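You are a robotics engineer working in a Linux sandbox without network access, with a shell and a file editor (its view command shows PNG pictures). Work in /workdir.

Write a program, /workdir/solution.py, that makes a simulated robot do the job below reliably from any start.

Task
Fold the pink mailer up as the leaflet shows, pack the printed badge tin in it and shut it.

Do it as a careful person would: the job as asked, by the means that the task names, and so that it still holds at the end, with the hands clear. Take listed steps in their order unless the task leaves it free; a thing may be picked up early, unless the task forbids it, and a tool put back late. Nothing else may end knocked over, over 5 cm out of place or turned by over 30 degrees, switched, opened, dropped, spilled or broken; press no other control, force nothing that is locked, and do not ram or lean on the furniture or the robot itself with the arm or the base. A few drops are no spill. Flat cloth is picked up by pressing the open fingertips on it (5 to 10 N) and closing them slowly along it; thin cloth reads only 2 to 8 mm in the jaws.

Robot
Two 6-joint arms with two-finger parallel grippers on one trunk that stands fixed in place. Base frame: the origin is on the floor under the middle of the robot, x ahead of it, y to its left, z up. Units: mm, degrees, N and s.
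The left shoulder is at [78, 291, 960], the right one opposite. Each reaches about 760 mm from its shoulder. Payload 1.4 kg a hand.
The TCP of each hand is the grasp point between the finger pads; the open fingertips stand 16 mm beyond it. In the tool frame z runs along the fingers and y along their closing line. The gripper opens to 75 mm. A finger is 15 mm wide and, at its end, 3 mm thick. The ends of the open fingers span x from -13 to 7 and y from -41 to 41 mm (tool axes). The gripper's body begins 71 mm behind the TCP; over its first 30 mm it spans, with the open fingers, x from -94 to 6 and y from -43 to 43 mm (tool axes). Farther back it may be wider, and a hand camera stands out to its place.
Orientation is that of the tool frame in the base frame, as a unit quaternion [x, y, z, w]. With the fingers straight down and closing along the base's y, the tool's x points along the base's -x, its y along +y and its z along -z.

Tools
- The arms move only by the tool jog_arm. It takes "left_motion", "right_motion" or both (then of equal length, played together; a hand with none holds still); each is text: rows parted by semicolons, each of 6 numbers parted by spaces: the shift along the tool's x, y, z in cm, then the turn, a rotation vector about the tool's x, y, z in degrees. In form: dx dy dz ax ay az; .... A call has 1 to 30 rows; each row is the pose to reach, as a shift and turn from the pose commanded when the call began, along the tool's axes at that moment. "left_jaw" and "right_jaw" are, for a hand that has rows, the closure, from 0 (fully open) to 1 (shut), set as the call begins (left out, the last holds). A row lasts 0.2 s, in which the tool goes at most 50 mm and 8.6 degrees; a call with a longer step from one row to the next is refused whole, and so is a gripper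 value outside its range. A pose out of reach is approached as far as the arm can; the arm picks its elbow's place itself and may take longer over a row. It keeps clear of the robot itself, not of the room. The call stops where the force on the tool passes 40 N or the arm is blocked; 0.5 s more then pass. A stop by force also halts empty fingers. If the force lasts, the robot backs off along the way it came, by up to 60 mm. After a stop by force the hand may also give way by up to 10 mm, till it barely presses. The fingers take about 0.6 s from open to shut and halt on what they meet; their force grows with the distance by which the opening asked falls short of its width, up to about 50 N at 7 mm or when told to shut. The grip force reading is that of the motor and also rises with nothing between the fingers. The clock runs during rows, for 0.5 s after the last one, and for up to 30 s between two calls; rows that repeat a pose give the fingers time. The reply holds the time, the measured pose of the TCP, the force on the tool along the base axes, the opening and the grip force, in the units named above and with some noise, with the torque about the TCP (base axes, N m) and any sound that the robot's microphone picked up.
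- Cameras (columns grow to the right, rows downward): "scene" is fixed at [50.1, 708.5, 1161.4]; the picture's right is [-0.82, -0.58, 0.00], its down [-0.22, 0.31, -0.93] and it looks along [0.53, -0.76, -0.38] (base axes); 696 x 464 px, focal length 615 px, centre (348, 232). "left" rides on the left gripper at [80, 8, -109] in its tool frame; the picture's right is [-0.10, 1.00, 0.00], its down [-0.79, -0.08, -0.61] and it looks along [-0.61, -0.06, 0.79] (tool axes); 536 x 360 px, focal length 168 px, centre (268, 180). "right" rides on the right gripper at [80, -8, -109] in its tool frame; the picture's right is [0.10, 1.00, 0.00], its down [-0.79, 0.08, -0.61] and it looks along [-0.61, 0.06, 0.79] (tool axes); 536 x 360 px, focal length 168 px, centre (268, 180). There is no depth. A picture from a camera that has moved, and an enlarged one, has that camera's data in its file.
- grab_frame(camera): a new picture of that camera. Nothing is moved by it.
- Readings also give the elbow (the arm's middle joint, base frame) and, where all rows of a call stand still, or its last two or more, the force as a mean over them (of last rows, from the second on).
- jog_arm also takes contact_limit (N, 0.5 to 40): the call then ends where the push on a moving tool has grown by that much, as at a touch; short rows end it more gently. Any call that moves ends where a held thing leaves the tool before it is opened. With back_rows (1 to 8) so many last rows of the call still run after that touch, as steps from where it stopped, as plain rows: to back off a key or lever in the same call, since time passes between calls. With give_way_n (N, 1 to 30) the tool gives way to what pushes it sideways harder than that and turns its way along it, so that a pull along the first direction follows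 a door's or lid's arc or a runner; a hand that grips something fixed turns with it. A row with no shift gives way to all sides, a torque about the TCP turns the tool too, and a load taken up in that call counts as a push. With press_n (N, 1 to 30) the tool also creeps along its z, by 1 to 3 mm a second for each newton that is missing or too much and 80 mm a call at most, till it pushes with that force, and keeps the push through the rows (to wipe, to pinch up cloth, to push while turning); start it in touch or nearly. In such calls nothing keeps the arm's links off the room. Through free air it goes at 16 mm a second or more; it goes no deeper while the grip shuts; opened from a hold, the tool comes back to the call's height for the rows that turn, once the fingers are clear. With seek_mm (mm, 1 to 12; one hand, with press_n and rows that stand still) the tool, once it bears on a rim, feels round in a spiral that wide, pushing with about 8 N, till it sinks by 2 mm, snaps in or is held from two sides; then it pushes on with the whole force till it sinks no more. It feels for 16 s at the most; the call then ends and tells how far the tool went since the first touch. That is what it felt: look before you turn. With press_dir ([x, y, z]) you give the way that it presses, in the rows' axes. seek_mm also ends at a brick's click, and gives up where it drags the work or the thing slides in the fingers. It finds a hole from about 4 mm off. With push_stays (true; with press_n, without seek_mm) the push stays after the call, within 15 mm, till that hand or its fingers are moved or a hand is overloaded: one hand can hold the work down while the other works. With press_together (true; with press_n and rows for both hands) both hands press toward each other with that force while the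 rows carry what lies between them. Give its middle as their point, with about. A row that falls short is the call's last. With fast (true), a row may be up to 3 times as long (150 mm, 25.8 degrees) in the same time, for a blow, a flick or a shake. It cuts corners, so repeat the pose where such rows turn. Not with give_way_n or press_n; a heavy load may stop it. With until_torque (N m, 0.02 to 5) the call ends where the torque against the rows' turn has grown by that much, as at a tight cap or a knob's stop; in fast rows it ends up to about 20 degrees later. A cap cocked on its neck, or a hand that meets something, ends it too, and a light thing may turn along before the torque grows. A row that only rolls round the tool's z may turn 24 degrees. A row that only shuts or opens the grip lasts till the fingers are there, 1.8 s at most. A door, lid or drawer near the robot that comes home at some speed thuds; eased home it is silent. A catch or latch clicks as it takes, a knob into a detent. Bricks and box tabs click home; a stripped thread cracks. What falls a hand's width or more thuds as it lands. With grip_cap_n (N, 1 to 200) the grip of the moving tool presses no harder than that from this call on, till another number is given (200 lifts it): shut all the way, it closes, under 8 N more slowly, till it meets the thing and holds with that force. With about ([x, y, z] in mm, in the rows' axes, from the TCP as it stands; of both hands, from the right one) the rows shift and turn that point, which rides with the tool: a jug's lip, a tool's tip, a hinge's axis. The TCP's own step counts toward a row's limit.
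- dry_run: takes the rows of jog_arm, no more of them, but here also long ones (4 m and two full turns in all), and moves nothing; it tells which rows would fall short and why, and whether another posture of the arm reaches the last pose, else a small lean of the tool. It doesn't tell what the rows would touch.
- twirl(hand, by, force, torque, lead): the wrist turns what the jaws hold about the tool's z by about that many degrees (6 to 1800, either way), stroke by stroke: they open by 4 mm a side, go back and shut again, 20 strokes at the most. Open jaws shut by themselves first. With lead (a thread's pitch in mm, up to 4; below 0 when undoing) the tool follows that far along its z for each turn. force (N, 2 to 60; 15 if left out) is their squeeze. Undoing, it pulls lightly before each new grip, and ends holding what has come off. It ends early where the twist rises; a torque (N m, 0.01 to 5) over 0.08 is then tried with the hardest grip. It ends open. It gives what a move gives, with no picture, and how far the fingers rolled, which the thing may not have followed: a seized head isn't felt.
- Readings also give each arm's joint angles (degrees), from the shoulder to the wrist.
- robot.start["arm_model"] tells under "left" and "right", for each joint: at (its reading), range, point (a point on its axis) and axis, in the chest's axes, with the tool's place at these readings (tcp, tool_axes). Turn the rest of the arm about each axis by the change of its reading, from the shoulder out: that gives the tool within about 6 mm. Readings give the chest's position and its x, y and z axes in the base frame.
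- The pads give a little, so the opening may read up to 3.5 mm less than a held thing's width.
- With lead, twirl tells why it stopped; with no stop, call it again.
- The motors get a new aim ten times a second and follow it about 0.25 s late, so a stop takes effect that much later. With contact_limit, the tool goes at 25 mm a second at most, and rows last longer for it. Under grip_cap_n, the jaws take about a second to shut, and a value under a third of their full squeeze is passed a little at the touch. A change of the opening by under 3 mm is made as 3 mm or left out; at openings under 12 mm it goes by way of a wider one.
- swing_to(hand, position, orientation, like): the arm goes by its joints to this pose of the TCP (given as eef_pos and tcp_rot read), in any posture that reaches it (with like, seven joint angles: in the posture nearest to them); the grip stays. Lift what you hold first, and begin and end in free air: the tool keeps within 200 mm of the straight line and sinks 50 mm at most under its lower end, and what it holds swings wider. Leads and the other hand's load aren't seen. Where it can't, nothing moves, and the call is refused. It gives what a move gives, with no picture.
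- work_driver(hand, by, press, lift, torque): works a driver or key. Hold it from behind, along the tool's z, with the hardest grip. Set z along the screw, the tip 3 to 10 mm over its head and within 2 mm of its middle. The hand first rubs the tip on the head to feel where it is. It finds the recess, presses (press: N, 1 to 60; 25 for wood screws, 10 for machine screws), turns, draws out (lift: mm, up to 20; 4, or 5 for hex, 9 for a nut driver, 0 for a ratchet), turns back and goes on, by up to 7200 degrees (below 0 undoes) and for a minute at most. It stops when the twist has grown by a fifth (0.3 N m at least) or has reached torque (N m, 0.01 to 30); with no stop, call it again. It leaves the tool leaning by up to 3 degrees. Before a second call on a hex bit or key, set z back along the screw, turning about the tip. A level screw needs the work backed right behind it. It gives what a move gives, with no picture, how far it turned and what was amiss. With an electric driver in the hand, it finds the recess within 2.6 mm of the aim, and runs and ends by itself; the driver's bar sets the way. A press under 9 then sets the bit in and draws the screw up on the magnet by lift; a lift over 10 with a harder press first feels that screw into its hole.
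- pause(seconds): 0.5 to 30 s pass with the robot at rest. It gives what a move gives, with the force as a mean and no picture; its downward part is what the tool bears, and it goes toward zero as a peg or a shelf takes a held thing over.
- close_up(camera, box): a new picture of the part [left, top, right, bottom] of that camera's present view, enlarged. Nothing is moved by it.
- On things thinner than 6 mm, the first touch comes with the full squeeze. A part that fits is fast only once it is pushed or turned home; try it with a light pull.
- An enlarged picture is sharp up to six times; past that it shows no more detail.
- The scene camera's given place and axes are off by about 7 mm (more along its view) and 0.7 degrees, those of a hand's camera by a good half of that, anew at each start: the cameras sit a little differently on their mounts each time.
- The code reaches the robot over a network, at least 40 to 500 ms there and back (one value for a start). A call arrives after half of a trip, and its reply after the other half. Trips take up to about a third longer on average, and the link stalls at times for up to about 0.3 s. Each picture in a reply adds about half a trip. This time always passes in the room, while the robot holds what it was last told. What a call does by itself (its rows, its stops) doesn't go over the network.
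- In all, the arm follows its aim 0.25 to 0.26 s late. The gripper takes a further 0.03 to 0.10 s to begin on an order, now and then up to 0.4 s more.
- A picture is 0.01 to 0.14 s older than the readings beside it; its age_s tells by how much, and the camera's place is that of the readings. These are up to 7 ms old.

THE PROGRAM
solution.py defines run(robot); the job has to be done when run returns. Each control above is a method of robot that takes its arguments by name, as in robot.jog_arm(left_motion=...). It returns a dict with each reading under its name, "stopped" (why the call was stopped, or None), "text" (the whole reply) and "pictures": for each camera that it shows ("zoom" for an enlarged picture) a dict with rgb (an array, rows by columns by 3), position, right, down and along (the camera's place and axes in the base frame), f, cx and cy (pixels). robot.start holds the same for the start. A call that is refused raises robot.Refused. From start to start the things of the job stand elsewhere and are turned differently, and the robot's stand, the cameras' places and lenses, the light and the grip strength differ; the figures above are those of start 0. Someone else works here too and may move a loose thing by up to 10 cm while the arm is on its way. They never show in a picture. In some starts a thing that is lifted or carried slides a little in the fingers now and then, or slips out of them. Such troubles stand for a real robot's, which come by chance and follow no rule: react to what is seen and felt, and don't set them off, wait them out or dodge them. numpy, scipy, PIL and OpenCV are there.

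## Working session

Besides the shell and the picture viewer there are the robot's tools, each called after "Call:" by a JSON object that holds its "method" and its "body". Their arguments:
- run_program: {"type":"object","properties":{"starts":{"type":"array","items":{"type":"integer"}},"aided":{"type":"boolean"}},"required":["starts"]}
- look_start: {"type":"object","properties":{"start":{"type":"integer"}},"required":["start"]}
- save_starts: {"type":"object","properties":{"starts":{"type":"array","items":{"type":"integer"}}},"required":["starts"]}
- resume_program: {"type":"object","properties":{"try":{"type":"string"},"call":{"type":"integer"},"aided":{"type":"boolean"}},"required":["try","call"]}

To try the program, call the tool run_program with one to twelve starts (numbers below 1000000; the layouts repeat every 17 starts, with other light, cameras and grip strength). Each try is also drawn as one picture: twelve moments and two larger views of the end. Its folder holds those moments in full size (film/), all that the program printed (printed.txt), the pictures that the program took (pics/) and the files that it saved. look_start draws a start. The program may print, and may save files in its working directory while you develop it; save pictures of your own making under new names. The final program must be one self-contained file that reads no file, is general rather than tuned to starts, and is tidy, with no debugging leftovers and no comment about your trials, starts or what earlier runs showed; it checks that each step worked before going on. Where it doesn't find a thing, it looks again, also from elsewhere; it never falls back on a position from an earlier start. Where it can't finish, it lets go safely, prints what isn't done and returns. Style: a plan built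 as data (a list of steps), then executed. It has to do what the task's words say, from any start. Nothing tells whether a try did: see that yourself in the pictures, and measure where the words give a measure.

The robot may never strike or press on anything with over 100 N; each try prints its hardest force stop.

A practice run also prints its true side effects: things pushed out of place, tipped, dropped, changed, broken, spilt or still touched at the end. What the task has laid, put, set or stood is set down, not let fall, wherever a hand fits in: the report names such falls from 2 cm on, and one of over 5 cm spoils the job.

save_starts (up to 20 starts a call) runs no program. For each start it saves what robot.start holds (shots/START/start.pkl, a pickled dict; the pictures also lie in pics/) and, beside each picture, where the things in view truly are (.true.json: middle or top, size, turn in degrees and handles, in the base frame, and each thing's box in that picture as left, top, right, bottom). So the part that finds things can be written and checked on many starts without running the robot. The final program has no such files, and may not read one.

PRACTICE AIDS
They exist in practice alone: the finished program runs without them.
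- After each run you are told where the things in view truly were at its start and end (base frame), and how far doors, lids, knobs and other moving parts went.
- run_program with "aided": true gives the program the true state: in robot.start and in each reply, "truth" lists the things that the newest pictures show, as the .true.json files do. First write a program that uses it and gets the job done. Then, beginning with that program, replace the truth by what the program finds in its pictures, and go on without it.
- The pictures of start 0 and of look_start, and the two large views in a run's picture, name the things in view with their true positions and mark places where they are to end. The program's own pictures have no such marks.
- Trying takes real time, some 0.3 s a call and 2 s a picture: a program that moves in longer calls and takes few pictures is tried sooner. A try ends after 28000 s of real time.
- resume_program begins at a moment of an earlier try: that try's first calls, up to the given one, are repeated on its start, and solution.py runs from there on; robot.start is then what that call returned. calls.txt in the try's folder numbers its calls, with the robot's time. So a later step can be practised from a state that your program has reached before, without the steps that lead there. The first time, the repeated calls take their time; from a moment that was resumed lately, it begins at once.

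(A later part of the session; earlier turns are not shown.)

```bash
cd /workdir; cat fin/z_plan.py; cat fin/g_job.py
```

```text
# ---------------------------------------------------------------- the plan

# A step's goal is a test, or the ranges in which creases have to rest; a step without one checks itself.
Step = namedtuple("Step", "name hold act arguments goal tries", defaults=((), None, 3))
ON_FLOOR, ON_FLAP = Press("right", 65, -20, 60, 42, 0, 24), Press("right", 170, 0, 72, 35, 0, 28)
BY_BACK_WALL = Press("right", 45, 27, 13, 38, 13, 26)
INSIDE = {hand: Press(hand, 42, -8, 30, 30, 7, 16) for hand in HANDS}
CLAMP = {hand: Clamp(hand, 28, 12) for hand in HANDS}
BACK_WALL_STEPS = [
    Step("lift the back wall", ON_FLOOR, lever_wall, ("left", "back", 64, -14, 48), {"back": (20, 100)}, 5),
    Step("raise the back wall", ON_FLOOR, raise_back_wall, ("left",), {"back": (42, 100)}),
    Step("crease the back wall", ON_FLAP, crease_back_wall, ("left",), {"back": (80, 100)}, 4),
]
PLAN = [
    Step("find the mailer, the tin and the leaflet", None, survey, tries=4),
    Step("set the tin aside", None, park_tin, tries=5),
    Step("lay the blank square before the robot", None, lay_out, (), lies_at("turning_site"), 9),
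    Step("give the blank room beside the leaflet", None, slide_past_stand, (), lies_at("flat_site")),
    Step("sight the blank where it lies now", None, recalibrate),
    *BACK_WALL_STEPS,
    Step("slide the blank forward", None, slide_forward, (), lies_at("box_site")),
    Step("lift the front wall", BY_BACK_WALL, lever_wall, ("left", "front", 44, 12, 57), {"front": (13, 100)}, 5),
    Step("raise the front wall", BY_BACK_WALL, push_front_wall, ("left", 92), {"front": (38, 100)}),
    Step("straighten the left front ear", BY_BACK_WALL._replace(force=14), flatten_ear, ("left",),
         {"left front ear": (-20, 10)}),
    Step("crease the front wall", BY_BACK_WALL, crease_front_wall, ("left",), {"front": (80, 100)}, 4),
    *(Step(f"fold the {hand} {wall} ear in", INSIDE[OTHER[hand]], fold_ear, (hand, wall),
           {f"{hand} {wall} ear": (83, 110)}) for hand in HANDS for wall in ("front", "back")),
    Step("square the walls", INSIDE["left"], square_walls, ("right",), {"front": (78, 95), "back": (78, 95)}),
    *(Step(f"lift the {hand} side flap", None, rock, (hand,), {hand + " outer": (15, 100)}) for hand in HANDS),
    *(Step(f"roll the {hand} side over the ears and lock it", INSIDE[OTHER[hand]], close_side, (hand,),
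           side_locked(hand), 4) for hand in ("right", "left")),
    Step("pack the tin", None, pack_tin, tries=4),
    *(step for hand, site in (("left", (388, 41, -84)), ("right", (380, -40, -96))) for step in (
        Step(f"bring the {hand} wing within reach", CLAMP[OTHER[hand]], carry_box, site),
        Step(f"bend the {hand} wing", CLAMP[OTHER[hand]], bend_wing, (hand,), {hand + " wing": (48, 100)}),
        Step(f"crease the {hand} wing", CLAMP[OTHER[hand]], crease_wing, (hand,), {hand + " wing": (84, 105)}))),
    Step("bend the tuck flap", CLAMP["left"], bend_tuck, ("right",), {"tuck": (14, 100)}),
    Step("crease the tuck flap", CLAMP["left"], crease_tuck, ("right",), {"tuck": (64, 100)}),
    Step("bring the box between the hands", CLAMP["left"], carry_box, (390, 0, -94)),
    Step("crease the lid", None, crease_lid, ("right",), {"lid": (28, 100)}),
    Step("tuck the flap in", None, shut_lid, ("right",), {"lid": (70, 100)}),
    Step("press the lid home", None, press_lid_home, ("left",), {"lid": (88, 100)}, 5),
    Step("take the hands away", None, Job.withdraw, (HANDS, LOOKOUTS[-1])),
]


def reached(job, goal):
    if callable(goal):
        return goal(job)
    return all(low <= job.angles[crease] <= high for crease, (low, high) in goal.items())


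def carry_out(job, step):
    """Works at a step until its goal is seen to be reached."""
    trouble = "it doesn't stay as it should"
    for job.attempt in range(step.tries):
        if step.goal and reached(job, step.goal):
            return
        try:
            keep_hold(job, step.hold)
            step.act(job, *step.arguments)
            if not step.goal or reached(job, step.goal):
                return
        except (Setback, job.robot.Refused) as setback:
            trouble = setback
            job.let_go()
            if job.front_edge is not None:
                job.look()
    raise Setback(trouble)


def run(robot):
    job = Job(robot)
    for number, step in enumerate(PLAN):
        try:
            carry_out(job, step)
        except (Setback, robot.Refused) as setback:
            job.let_go()
            print(f"Stopped: {setback}. Not done: " + "; ".join(left.name for left in PLAN[number:]) + ".")
            return
    print("The mailer is folded, packed and shut.")
# ---------------------------------------------------------------- the robot at work

NO_PUSH = np.zeros(3)
EARLY, LATE = (0, 0.375), (0.625, 1)
# Stances from which a hand's camera sees the mailer: out to its side, y, z, tilt, lean, spin.
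LOOKOUTS = [(200, -25, 140, 10, 30, 20), (205, 0, 150, 16, 5, 85), (180, 20, 110, 25, 12, 45),
            (220, -10, 190, 0, 22, 55)]
LEVEL_WITH_LID, FACING_WING = (160, 10, 70, 52, 0, 90), (85, -25, 140, 10, 28, 0)
OUT_OF_THE_WAY = (265, 0, 150, 16, 5, 85)


class Job(Rig):
    """The robot with what it knows of the table, the tin and the mailer; it moves in the mailer's frame."""

    def __init__(self, robot):
        super().__init__(robot)
        self.place, self.angles, self.unsure, self.locked = None, dict.fromkeys(CREASES, 0.0), {}, {}
        self.tin = self.stand = self.front_edge = self.right_edge = None
        self.turning_site = self.flat_site = self.box_site = None
        self.rounds, self.round_places, self.holds, self.attempt = [], [], {}, 0

    @property
    def frame(self):
        return on_table(self.place)

    @property
    def bench(self):
        """A frame at the mailer that is square to the robot and within reach of both hands."""
        return on_table((np.clip(self.place[0], 350, 430), np.clip(self.place[1], -280, 280), -90))

    def here(self, hand):
        return inv(self.frame) @ self.arms[hand].aim

    def move(self, hand, *path, gap=None, push=None, mm=20, **options):
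        push = None if push is None else np.asarray(push) @ self.frame[:3, :3].T
        self.play({hand: Move([self.frame @ tool for tool in path] or None, gap, push)}, mm, **options)

    def route(self, hand, goal, turning=(0, 1)):
        """A straight way for the fingertips to a pose in the base frame; the hand turns over the given part of it."""
        arm, shares = self.arms[hand], np.arange(1, 8) / 8
        first, last = arm.solve(arm.aim)[0], arm.solve(goal)[0]
        return [at_tip(arm_points(hand, first + (last - first) * ramp(share, turning, (0, 1)))[-1][:3, :3],
                       tip_of(arm.aim) * (1 - share) + tip_of(goal) * share) for share in shares] + [goal, goal]

    def travel(self, hand, tool, gap):
        self.play({hand: Move(self.route(hand, self.frame @ tool, EARLY), gap)}, 40)

    def ease(self, hand, tool, push=NO_PUSH):
        """How far a pose in the base frame is from the joints' limits, the robot's trunk and the stand."""
        hub, camera, _, tip = points = apply(tool, [WRIST_IN_TOOL, (88, 0, -120), (-85, 0, -80), (0, 0, TIP)])
        trunk = min(hub[0] - ramp(abs(hub[1]), (120, 200), (245, 195)), camera[0] - 180, tip[0] - 190)
        return min(self.arms[hand].solve(tool)[1], trunk / 2, 2 * (trunk_room(hand, tool, push) - 8),
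                   self.stand.clearance(points).min() / 2 - 20)

    def withdraw(self, hands, lookout):
        goals = {hand: self.bench @ stance(hand, *lookout) for hand in hands}
        gap = FULL_GAP if lookout == FACING_WING else 0
        self.play({hand: Move(self.route(hand, goal, LATE), gap) for hand, goal in goals.items()}, 40)
        if any((apart(goal, self.arms[hand].tool) > (10, 4)).any() for hand, goal in goals.items()):
            self.anchor()

    def views(self, hands, lookout):
        self.withdraw(hands, lookout)
        return [self.view(self.shoot(hand)) for hand in hands]

    def expect(self, crease, low, likely, high):
        """Notes where a crease may be at the next look."""
        self.expect_one_of((crease,), [likely, *steps(low, high, 2 if crease in ("back", "lid") else 4)])

    def expect_one_of(self, creases, options):
        """Notes the angles that some creases may have together at the next look, the likeliest first."""
        self.unsure[creases] = [dict(zip(creases, np.atleast_1d(option))) for option in options]

    def likely_angles(self):
        return {**self.angles, **{crease: a for options in self.unsure.values() for crease, a in options[0].items()}}

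    def best_lookouts(self):
        if self.angles["lid"] > 65:
            return [LEVEL_WITH_LID, *LOOKOUTS[1:]]
        if any((hand + " wing",) in self.unsure for hand in HANDS) and self.holds:
            return [FACING_WING, *LOOKOUTS[2:]]
        return LOOKOUTS[1:]

    def look(self):
        """Finds the mailer's place and creases anew with the free hands; where it isn't seen, from elsewhere too."""
        self.angles, hands = self.likely_angles(), [hand for hand in HANDS if hand not in self.holds]
        views, lookouts, unsure = self.views(hands, LOOKOUTS[0]), self.best_lookouts(), []
        for number, (span, enough) in enumerate(((24, 0.8), (48, 0.76), (120, 0.7))):
            views += self.views(hands, lookouts[number])
            if self.angles["back"] < 10:
                self.place, span = find_blank(views) if number else self.place, 32
            elif number:
                unsure = [[{crease: a + off} for off in range(-28, 21, 4)]
                          for crease, a in self.angles.items() if crease not in self.locked]
            place, angles, share = fit_mailer(views, self.place, self.angles, [*self.unsure.values(), *unsure], span)
            if share > enough:
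                self.place, self.angles, self.unsure = place, {**angles, **self.locked}, {}
                return
        raise Setback("the mailer is not to be seen as expected")

    def sweep(self, hand, tool_at, start, end, push_at=lambda angle: NO_PUSH, step=5, dwell=0):
        """Follows tool poses and pushes that are given for each angle, and stays so many rows at the end."""
        angles = [*steps(start, end, step)] + [end] * dwell
        self.move(hand, *map(tool_at, angles), push=[*map(push_at, angles)], mm=1.6 * step)

    def lift(self, hand, height):
        """Raises the fingertips to a height, going on once more if the card's release jolts a hand."""
        def rise():
            aim = self.arms[hand].aim
            top = shifted(aim, 0, 0, max(0, TABLE + height - tip_of(aim)[2]))
            self.play({hand: Move([aim, top], push=NO_PUSH)}, 12)

        try:
            rise()
        except Setback:
            rise()

    def back_off(self, hand):
        tools = [backed(self.arms[hand].aim, by) for by in (55, 40, 20, 0)]
        self.play({hand: Move([max(tools, key=lambda tool: min(self.ease(hand, tool), 0))])}, 12)

    def let_go(self):
        """Frees both hands from whatever they touch, a holding hand last, and takes them aside."""
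        gaps, self.holds = {hand: hold.gap for hand, hold in self.holds.items()}, {}
        for hand in sorted(HANDS, key=lambda hand: hand in gaps) if self.stand else ():
            gap = gaps.get(hand, FULL_GAP if self.arms[hand].gap > 1 else 0)
            aside = self.bench @ stance(hand, *LOOKOUTS[0])
            for act in (lambda: self.play({hand: Move(push=NO_PUSH)}),
                        lambda: self.play({hand: Move(gap=gap)}, grip_cap_n=200),
                        lambda: self.back_off(hand),
                        lambda: self.lift(hand, 125),
                        lambda: self.play({hand: Move(self.route(hand, aside, LATE))})):
                with contextlib.suppress(Setback, self.robot.Refused):
                    act()
        self.anchor()
```

View /workdir/runs/083_start135/film.png

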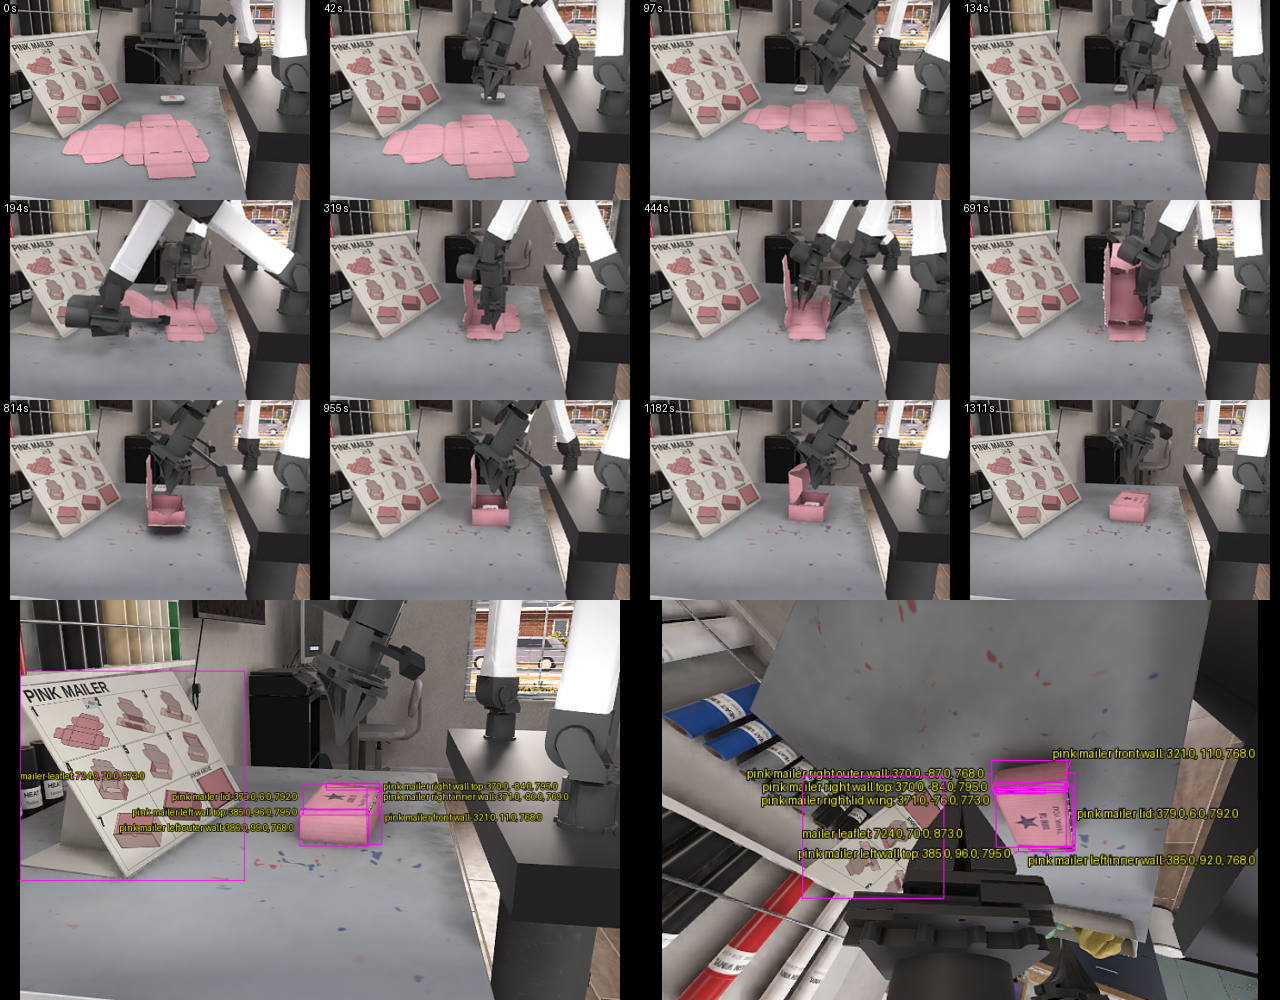

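```bash
cd /workdir; python3 -c "
from PIL import Image
print(Image.open('runs/083_start135/film.png').size)"; head -5 runs/083_start135/calls.txt | cut -c1-250; grep -n -i "stop" runs/083_start135/calls.txt | cut -c1-250 | head
```

```text
(1280, 1000)
1 0.8 s swing_to
2 1.6 s swing_to
3 5.7 s jog_arm
4 5.8 s grab_frame
5 5.9 s grab_frame
```

```bash
cd /workdir; cat > tmp/t4.py <<'E'
from PIL import Image, ImageDraw
import glob
ds=sorted(glob.glob('runs/083_*'))
for part in (0,1,2):
    W=Image.new('RGB',(1800,4*400))
    for i,d in enumerate(ds[4*part:4*part+4]):
        im=Image.open(d+'/film.png').convert('RGB')
        for j in range(3):
            c=im.crop((320*(j+1)+10,400,320*(j+1)+310,600)).resize((600,400),Image.LANCZOS)
            W.paste(c,(600*j,400*i))
        ImageDraw.Draw(W).text((200,400*i+380),d,fill='yellow')
    W.save(f'tmp/t4_{part}.png')
E
python3 tmp/t4.py
```

```text
(no output)
```

View /workdir/tmp/t4_0.png

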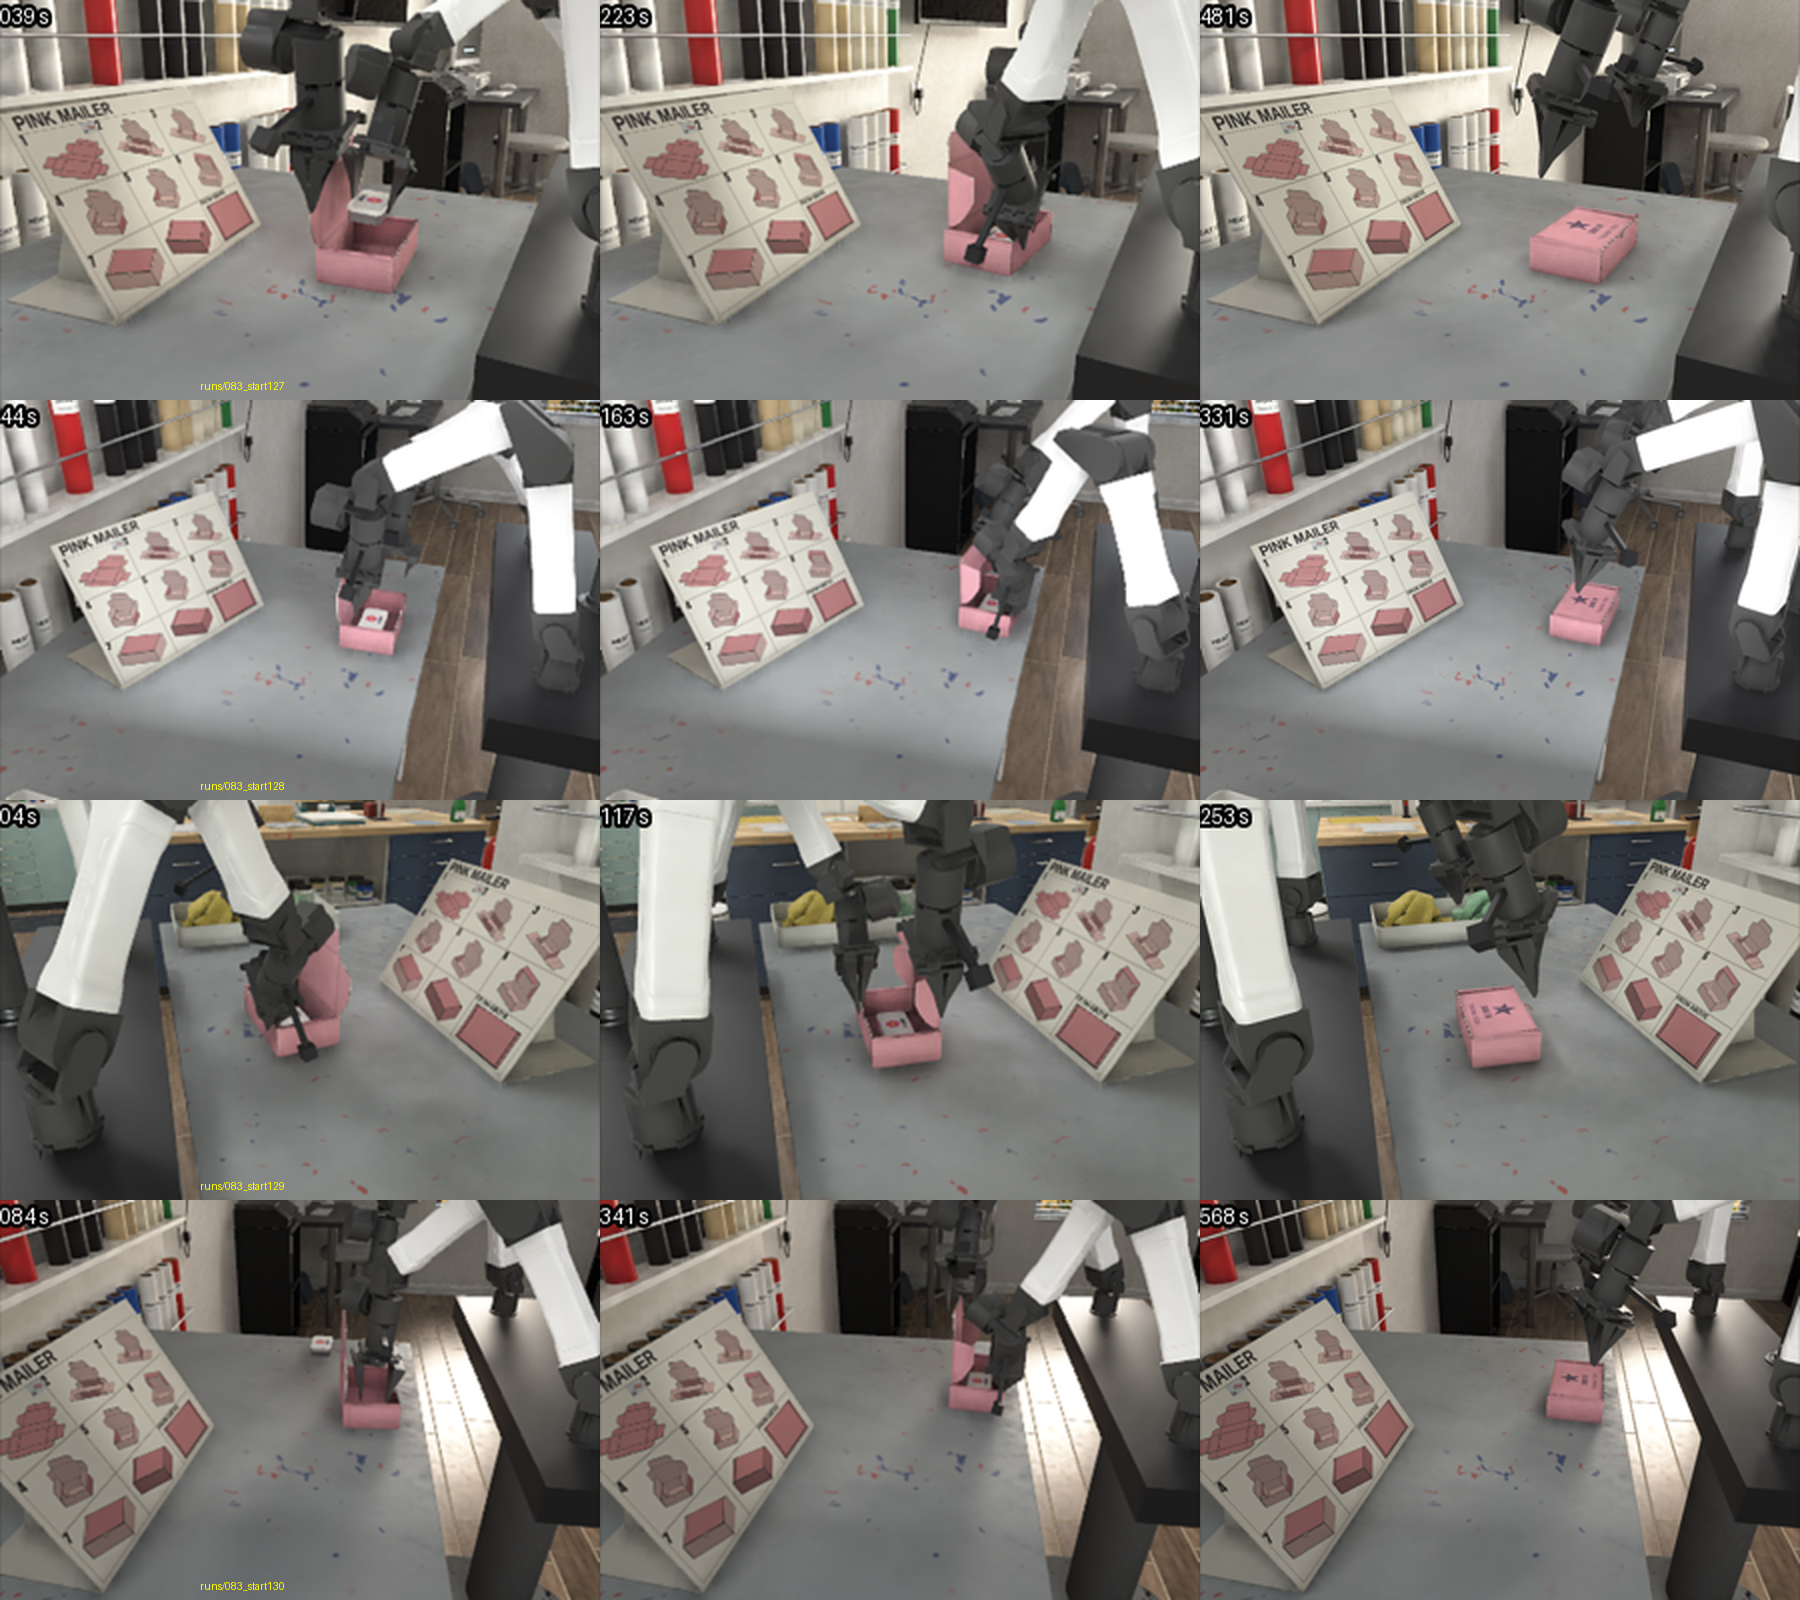

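View /workdir/tmp/t4_1.png

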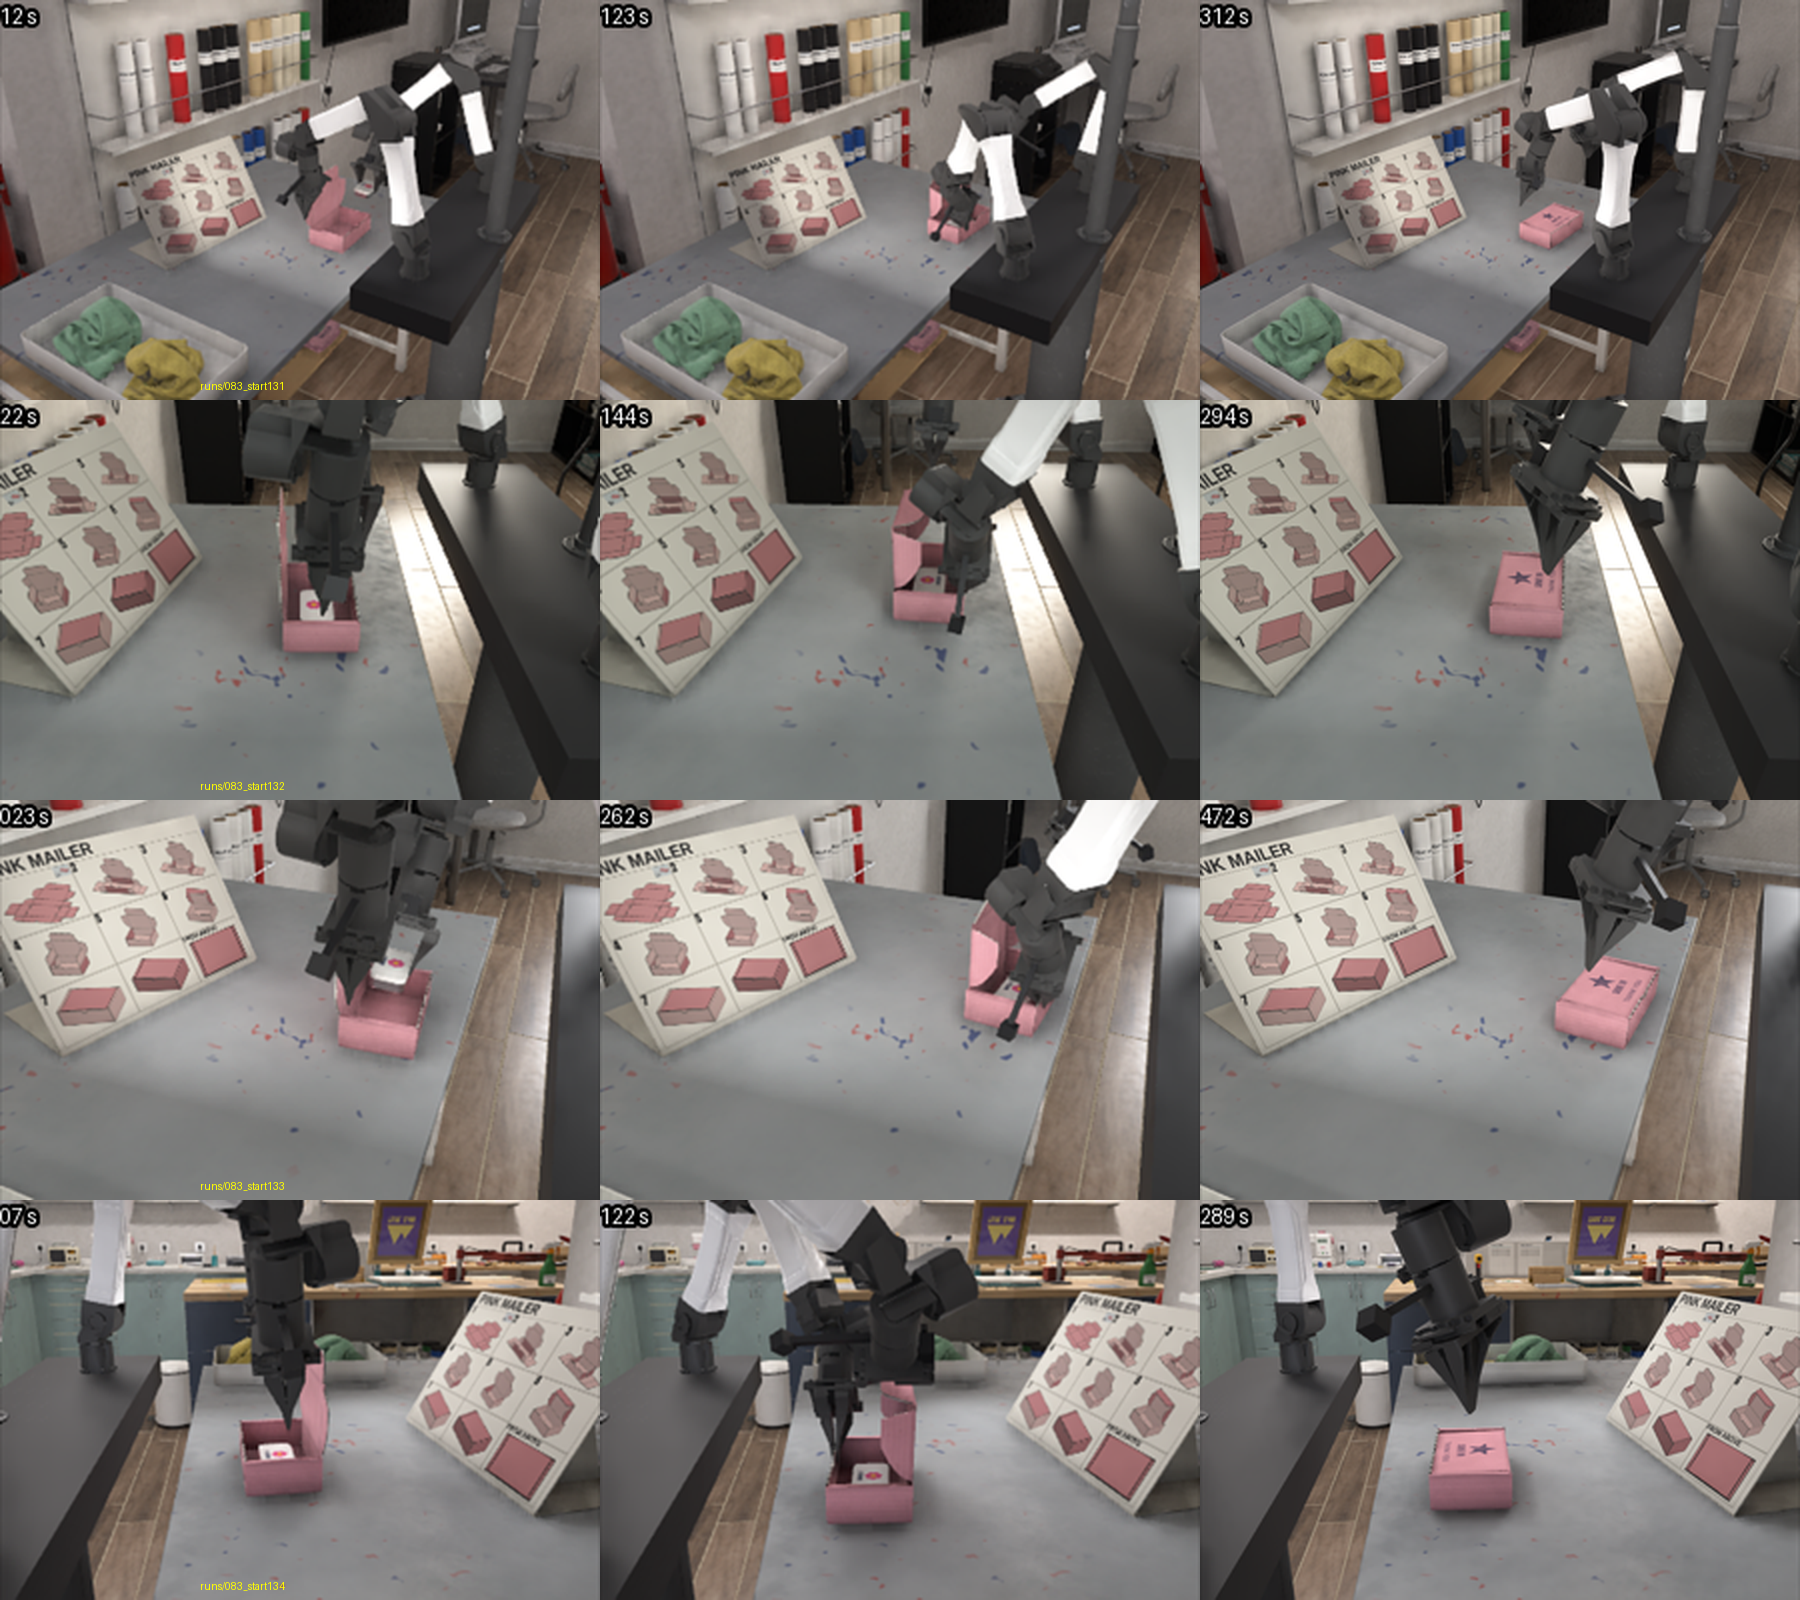

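View /workdir/tmp/t4_2.png

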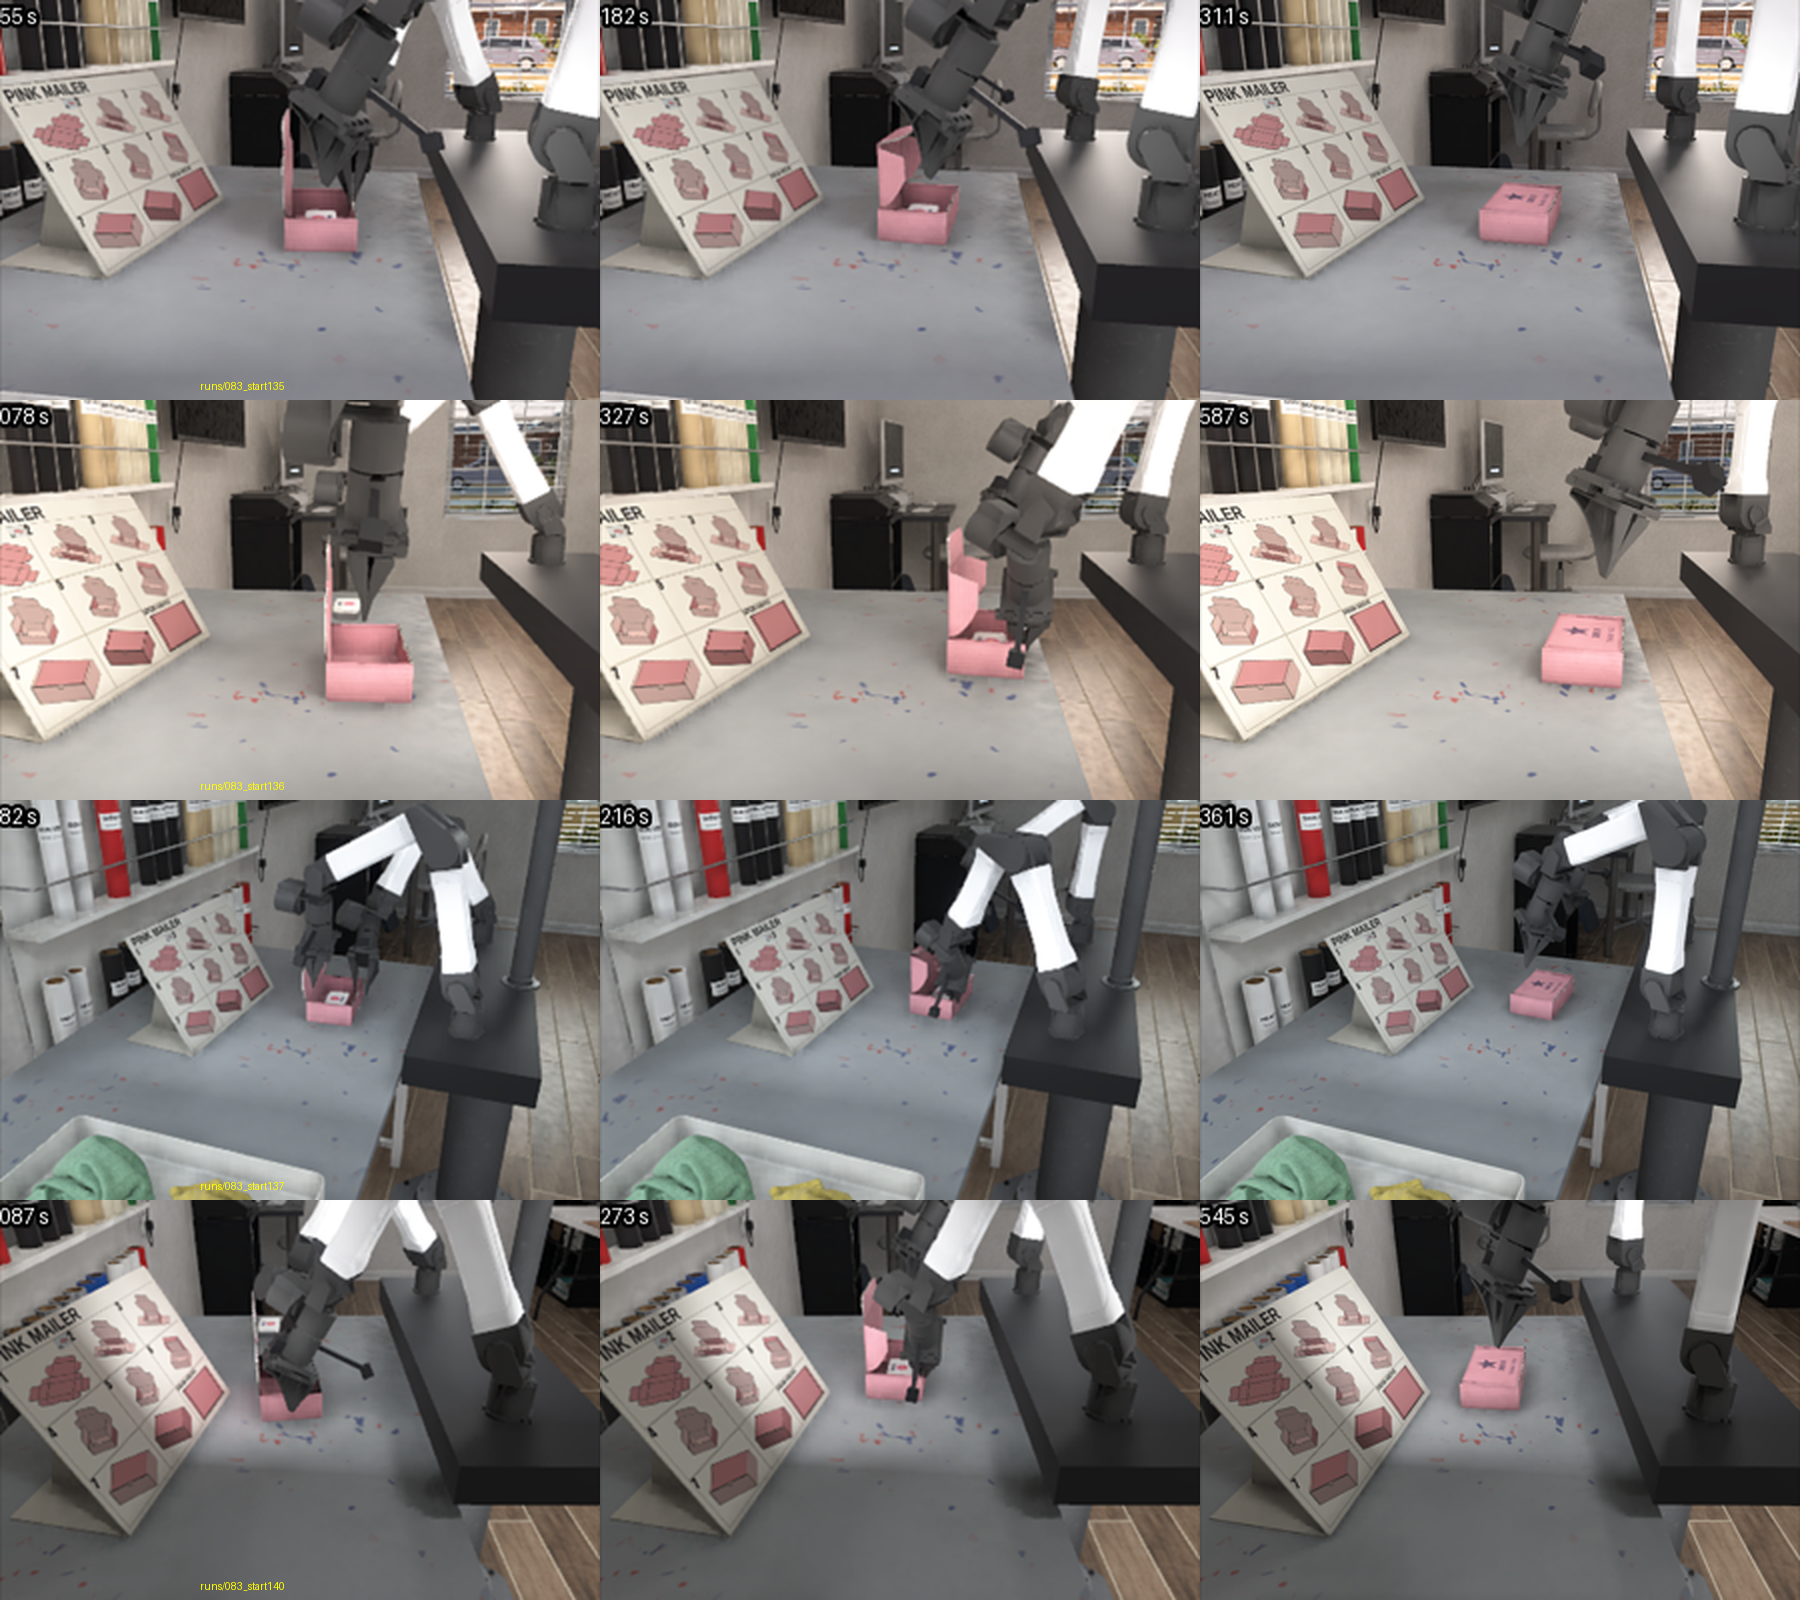

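Call:
{"method": "run_program", "body": {"starts": [138,139,141,142,143,340004,697004,510011,209878,850000,132217,944436]}}

```text
start 138: the program ran to its end; ended at 1424 s after 649 calls; force stops 0; side effects: none; picture: runs/084_start138/film.png
truly, at the start (base frame, mm): pink mailer middle [308.0, 65.0, 741.0], turned 16.0 degrees; printed badge tin middle [326.0, -163.0, 752.0], turned 158.0 degrees; pink mailer inside top [306.0, 69.0, 743.0], turned 16.0 degrees; pink mailer left front ear middle [220.0, -45.0, 741.0], turned to -0.0 degrees (shut 90.0, open 0.0); pink mailer back wall middle [285.0, 145.0, 741.0], turned to -0.0 degrees (shut 90.0, open 0.0); pink mailer lid middle [262.0, 223.0, 741.0], turned to -0.0 degrees (shut 90.0, open 0.0); pink mailer front wall middle [331.0, -14.0, 741.0], turned to 0.0 degrees (shut 90.0, open 0.0); pink mailer right back ear middle [395.0, 176.0, 741.0], turned to 0.0 degrees (shut 90.0, open 0.0); pink mailer right lid wing middle [359.0, 252.0, 741.0], turned to 0.0 degrees (shut 90.0, open 0.0); pink mailer left outer wall middle [192.0, 32.0, 741.0], turned to -0.0 degrees (shut 90.0, open 0.0); pink mailer left wall top middle [164.0, 24.0, 741.0], turned to -0.0 degrees (shut 90.0, open 0.0); pink mailer left lid wing middle [164.0, 196.0, 741.0], turned to 0.0 degrees (shut 90.0, open 0.0); pink mailer left back ear middle [175.0, 112.0, 741.0], turned to 0.0 degrees (shut 90.0, open 0.0); pink mailer tuck flap middle [240.0, 298.0, 741.0], turned to -0.0 degrees (shut 90.0, open 0.0); pink mailer left inner wall middle [135.0, 16.0, 741.0], turned to -0.0 degrees (shut 90.0, open 0.0); pink mailer right outer wall middle [423.0, 99.0, 741.0], turned to -0.0 degrees (shut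 90.0, open 0.0)
truly, at the end (base frame, mm): pink mailer middle [389.0, 3.0, 741.0], turned -96.0 degrees; pink mailer right wall top middle [379.0, -87.0, 795.0], turned to 90.0 degrees (shut 90.0, open 0.0); pink mailer left wall top middle [398.0, 92.0, 795.0], turned to 90.0 degrees (shut 90.0, open 0.0); pink mailer right outer wall middle [379.0, -90.0, 768.0], turned to 89.5 degrees (shut 90.0, open 0.0); pink mailer right lid wing middle [380.0, -79.0, 773.0], turned to 88.8 degrees (shut 90.0, open 0.0); pink mailer right inner wall middle [380.0, -83.0, 768.0], turned to 89.2 degrees (shut 90.0, open 0.0); pink mailer left outer wall middle [398.0, 96.0, 768.0], turned to 89.5 degrees (shut 90.0, open 0.0); pink mailer left inner wall middle [398.0, 89.0, 768.0], turned to 89.2 degrees (shut 90.0, open 0.0); pink mailer lid middle [389.0, 3.0, 792.0], turned to 91.5 degrees (shut 90.0, open 0.0); pink mailer front wall middle [332.0, 8.0, 768.0], turned to 89.4 degrees (shut 90.0, open 0.0); mailer leaflet middle [706.0, 65.0, 873.0], turned -89.0 degrees
truly, parts that move: pink mailer left front ear turns from 90 (shut) to 0 (open) degrees: -0 at the start, -32.9 to 172 on the way, 89.5 at the end; pink mailer back wall turns from 90 (shut) to 0 (open) degrees: -0 at the start, -0 to 148.3 on the way, 90.9 at the end; pink mailer lid turns from 90 (shut) to 0 (open) degrees: -0 at the start, -6.3 to 91.5 on the way, 91.5 at the end; pink mailer front wall turns from 90 (shut) to 0 (open) degrees: 0 at the start, 0 to 148 on the way, 89.4 at the end; pink mailer right back ear turns from 90 (shut) to 0 (open) degrees: 0 at the start, -28.2 to 171.9 on the way, 89.5 at the end; pink mailer right lid wing turns from 90 (shut) to 0 (open) degrees: 0 at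 the start, 0 to 167.2 on the way, 88.8 at the end; pink mailer left outer wall turns from 90 (shut) to 0 (open) degrees: -0 at the start, -0 to 90.5 on the way, 89.5 at the end; pink mailer left wall top turns from 90 (shut) to 0 (open) degrees: -0 at the start, -0 to 98.4 on the way, 90 at the end
The mailer is folded, packed and shut.

start 139: the program ran to its end; ended at 1405 s after 616 calls; force stops 0; side effects: none; picture: runs/084_start139/film.png
truly, at the start (base frame, mm): pink mailer middle [467.0, 47.0, 741.0], turned 45.0 degrees; printed badge tin middle [502.0, -166.0, 752.0], turned 76.0 degrees; pink mailer inside top [464.0, 49.0, 743.0], turned 45.0 degrees; pink mailer left lid wing middle [278.0, 93.0, 741.0], turned to 0.0 degrees (shut 90.0, open 0.0); pink mailer lid middle [351.0, 163.0, 741.0], turned to -0.0 degrees (shut 90.0, open 0.0); pink mailer tuck flap middle [296.0, 218.0, 741.0], turned to -0.0 degrees (shut 90.0, open 0.0); pink mailer back wall middle [408.0, 106.0, 741.0], turned to -0.0 degrees (shut 90.0, open 0.0); pink mailer left back ear middle [328.0, 24.0, 741.0], turned to 0.0 degrees (shut 90.0, open 0.0); pink mailer right lid wing middle [422.0, 235.0, 741.0], turned to 0.0 degrees (shut 90.0, open 0.0); pink mailer left outer wall middle [382.0, -38.0, 741.0], turned to -0.0 degrees (shut 90.0, open 0.0); pink mailer right back ear middle [491.0, 185.0, 741.0], turned to 0.0 degrees (shut 90.0, open 0.0); pink mailer left wall top middle [360.0, -59.0, 741.0], turned to 0.0 degrees (shut 90.0, open 0.0); pink mailer left inner wall middle [340.0, -80.0, 741.0], turned to 0.0 degrees (shut 90.0, open 0.0); pink mailer right outer wall middle [552.0, 131.0, 741.0], turned to -0.0 degrees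 (shut 90.0, open 0.0); pink mailer front wall middle [525.0, -12.0, 741.0], turned to 0.0 degrees (shut 90.0, open 0.0); pink mailer left front ear middle [443.0, -92.0, 741.0], turned to -0.0 degrees (shut 90.0, open 0.0)
truly, at the end (base frame, mm): pink mailer right wall top middle [380.0, -96.0, 795.0], turned to 89.9 degrees (shut 90.0, open 0.0); pink mailer left wall top middle [393.0, 84.0, 795.0], turned to 90.0 degrees (shut 90.0, open 0.0); pink mailer right outer wall middle [380.0, -99.0, 768.0], turned to 89.5 degrees (shut 90.0, open 0.0); pink mailer right lid wing middle [381.0, -87.0, 773.0], turned to 89.8 degrees (shut 90.0, open 0.0); pink mailer left outer wall middle [394.0, 88.0, 768.0], turned to 89.5 degrees (shut 90.0, open 0.0); pink mailer right inner wall middle [380.0, -92.0, 769.0], turned to 89.3 degrees (shut 90.0, open 0.0); pink mailer left inner wall middle [393.0, 81.0, 768.0], turned to 89.2 degrees (shut 90.0, open 0.0); pink mailer lid middle [387.0, -6.0, 792.0], turned to 91.4 degrees (shut 90.0, open 0.0); pink mailer front wall middle [330.0, -1.0, 768.0], turned to 89.4 degrees (shut 90.0, open 0.0)
truly, parts that move: pink mailer left lid wing turns from 90 (shut) to 0 (open) degrees: 0 at the start, 0 to 165.1 on the way, 88.8 at the end; pink mailer lid turns from 90 (shut) to 0 (open) degrees: -0 at the start, -6.5 to 91.4 on the way, 91.4 at the end; pink mailer tuck flap turns from 90 (shut) to 0 (open) degrees: -0 at the start, -20.3 to 140.8 on the way, 88.1 at the end; pink mailer back wall turns from 90 (shut) to 0 (open) degrees: -0 at the start, -0 to 148.2 on the way, 91 at the end; pink mailer left back ear turns from 90 (shut) to 0 (open) degrees: 0 at the start, -28.7 to 171.9 on the way, 89.5 at the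 end; pink mailer right lid wing turns from 90 (shut) to 0 (open) degrees: 0 at the start, 0 to 165.6 on the way, 89.8 at the end; pink mailer left outer wall turns from 90 (shut) to 0 (open) degrees: -0 at the start, -0 to 90.5 on the way, 89.5 at the end; pink mailer right back ear turns from 90 (shut) to 0 (open) degrees: 0 at the start, -28.1 to 171.9 on the way, 89.5 at the end
The mailer is folded, packed and shut.

start 141: the program ran to its end; ended at 1491 s after 576 calls; force stops 0; side effects: none; picture: runs/084_start141/film.png
truly, at the start (base frame, mm): pink mailer middle [353.0, 272.0, 741.0], turned -94.0 degrees; printed badge tin middle [410.0, -36.0, 752.0], turned -76.0 degrees; pink mailer inside top [357.0, 272.0, 743.0], turned -94.0 degrees; pink mailer left front ear middle [280.0, 393.0, 741.0], turned to -0.0 degrees (shut 90.0, open 0.0); pink mailer right inner wall middle [340.0, 94.0, 741.0], turned to 0.0 degrees (shut 90.0, open 0.0); pink mailer left outer wall middle [362.0, 392.0, 741.0], turned to -0.0 degrees (shut 90.0, open 0.0); pink mailer left wall top middle [364.0, 422.0, 741.0], turned to 0.0 degrees (shut 90.0, open 0.0); pink mailer right wall top middle [342.0, 123.0, 741.0], turned to 0.0 degrees (shut 90.0, open 0.0); pink mailer left inner wall middle [366.0, 451.0, 741.0], turned to 0.0 degrees (shut 90.0, open 0.0); pink mailer right front ear middle [263.0, 164.0, 741.0], turned to -0.0 degrees (shut 90.0, open 0.0); pink mailer front wall middle [270.0, 278.0, 741.0], turned to 0.0 degrees (shut 90.0, open 0.0); pink mailer right outer wall middle [344.0, 153.0, 741.0], turned to -0.0 degrees (shut 90.0, open 0.0); pink mailer left back ear middle [443.0, 381.0, 741.0], turned to 0.0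 degrees (shut 90.0, open 0.0); pink mailer right back ear middle [426.0, 152.0, 741.0], turned to 0.0 degrees (shut 90.0, open 0.0); pink mailer back wall middle [436.0, 266.0, 741.0], turned to -0.0 degrees (shut 90.0, open 0.0); pink mailer left lid wing middle [525.0, 361.0, 741.0], turned to 0.0 degrees (shut 90.0, open 0.0)
truly, at the end (base frame, mm): pink mailer middle [387.0, 1.0, 741.0], turned -95.0 degrees; pink mailer right wall top middle [379.0, -89.0, 795.0], turned to 90.0 degrees (shut 90.0, open 0.0); pink mailer left wall top middle [395.0, 91.0, 795.0], turned to 90.1 degrees (shut 90.0, open 0.0); pink mailer right outer wall middle [379.0, -92.0, 768.0], turned to 89.5 degrees (shut 90.0, open 0.0); pink mailer left outer wall middle [395.0, 94.0, 768.0], turned to 89.5 degrees (shut 90.0, open 0.0); pink mailer right lid wing middle [380.0, -80.0, 773.0], turned to 90.3 degrees (shut 90.0, open 0.0); pink mailer right inner wall middle [379.0, -85.0, 768.0], turned to 89.2 degrees (shut 90.0, open 0.0); pink mailer left inner wall middle [395.0, 87.0, 768.0], turned to 89.2 degrees (shut 90.0, open 0.0); pink mailer lid middle [388.0, 1.0, 792.0], turned to 91.4 degrees (shut 90.0, open 0.0); pink mailer front wall middle [330.0, 6.0, 768.0], turned to 89.4 degrees (shut 90.0, open 0.0); mailer leaflet middle [738.0, 255.0, 873.0], turned -97.0 degrees
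truly, parts that move: pink mailer left front ear turns from 90 (shut) to 0 (open) degrees: -0 at the start, -39.1 to 172 on the way, 89.5 at the end; pink mailer right inner wall turns from 90 (shut) to 0 (open) degrees: 0 at the start, 0 to 108.8 on the way, 89.2 at the end; pink mailer left outer wall turns from 90 (shut) to 0 (open) degrees: -0 at the start, -0 to 90.5 on the way, 89.5 at the end; pink mailer left wall top turns from 90 (shut) to 0 (open) degrees: 0 at the start, 0 to 98.5 on the way, 90.1 at the end; pink mailer right wall top turns from 90 (shut) to 0 (open) degrees: 0 at the start, -0.3 to 98.1 on the way, 90 at the end; pink mailer left inner wall turns from 90 (shut) to 0 (open) degrees: 0 at the start, 0 to 108.9 on the way, 89.2 at the end; pink mailer right front ear turns from 90 (shut) to 0 (open) degrees: -0 at the start, -38.5 to 172 on the way, 89.5 at the end; pink mailer front wall turns from 90 (shut) to 0 (open) degrees: 0 at the start, 0 to 149.7 on the way, 89.4 at the end
The mailer is folded, packed and shut.

start 142: the program ran to its end; ended at 1357 s after 598 calls; force stops 0; side effects: none; picture: runs/084_start142/film.png
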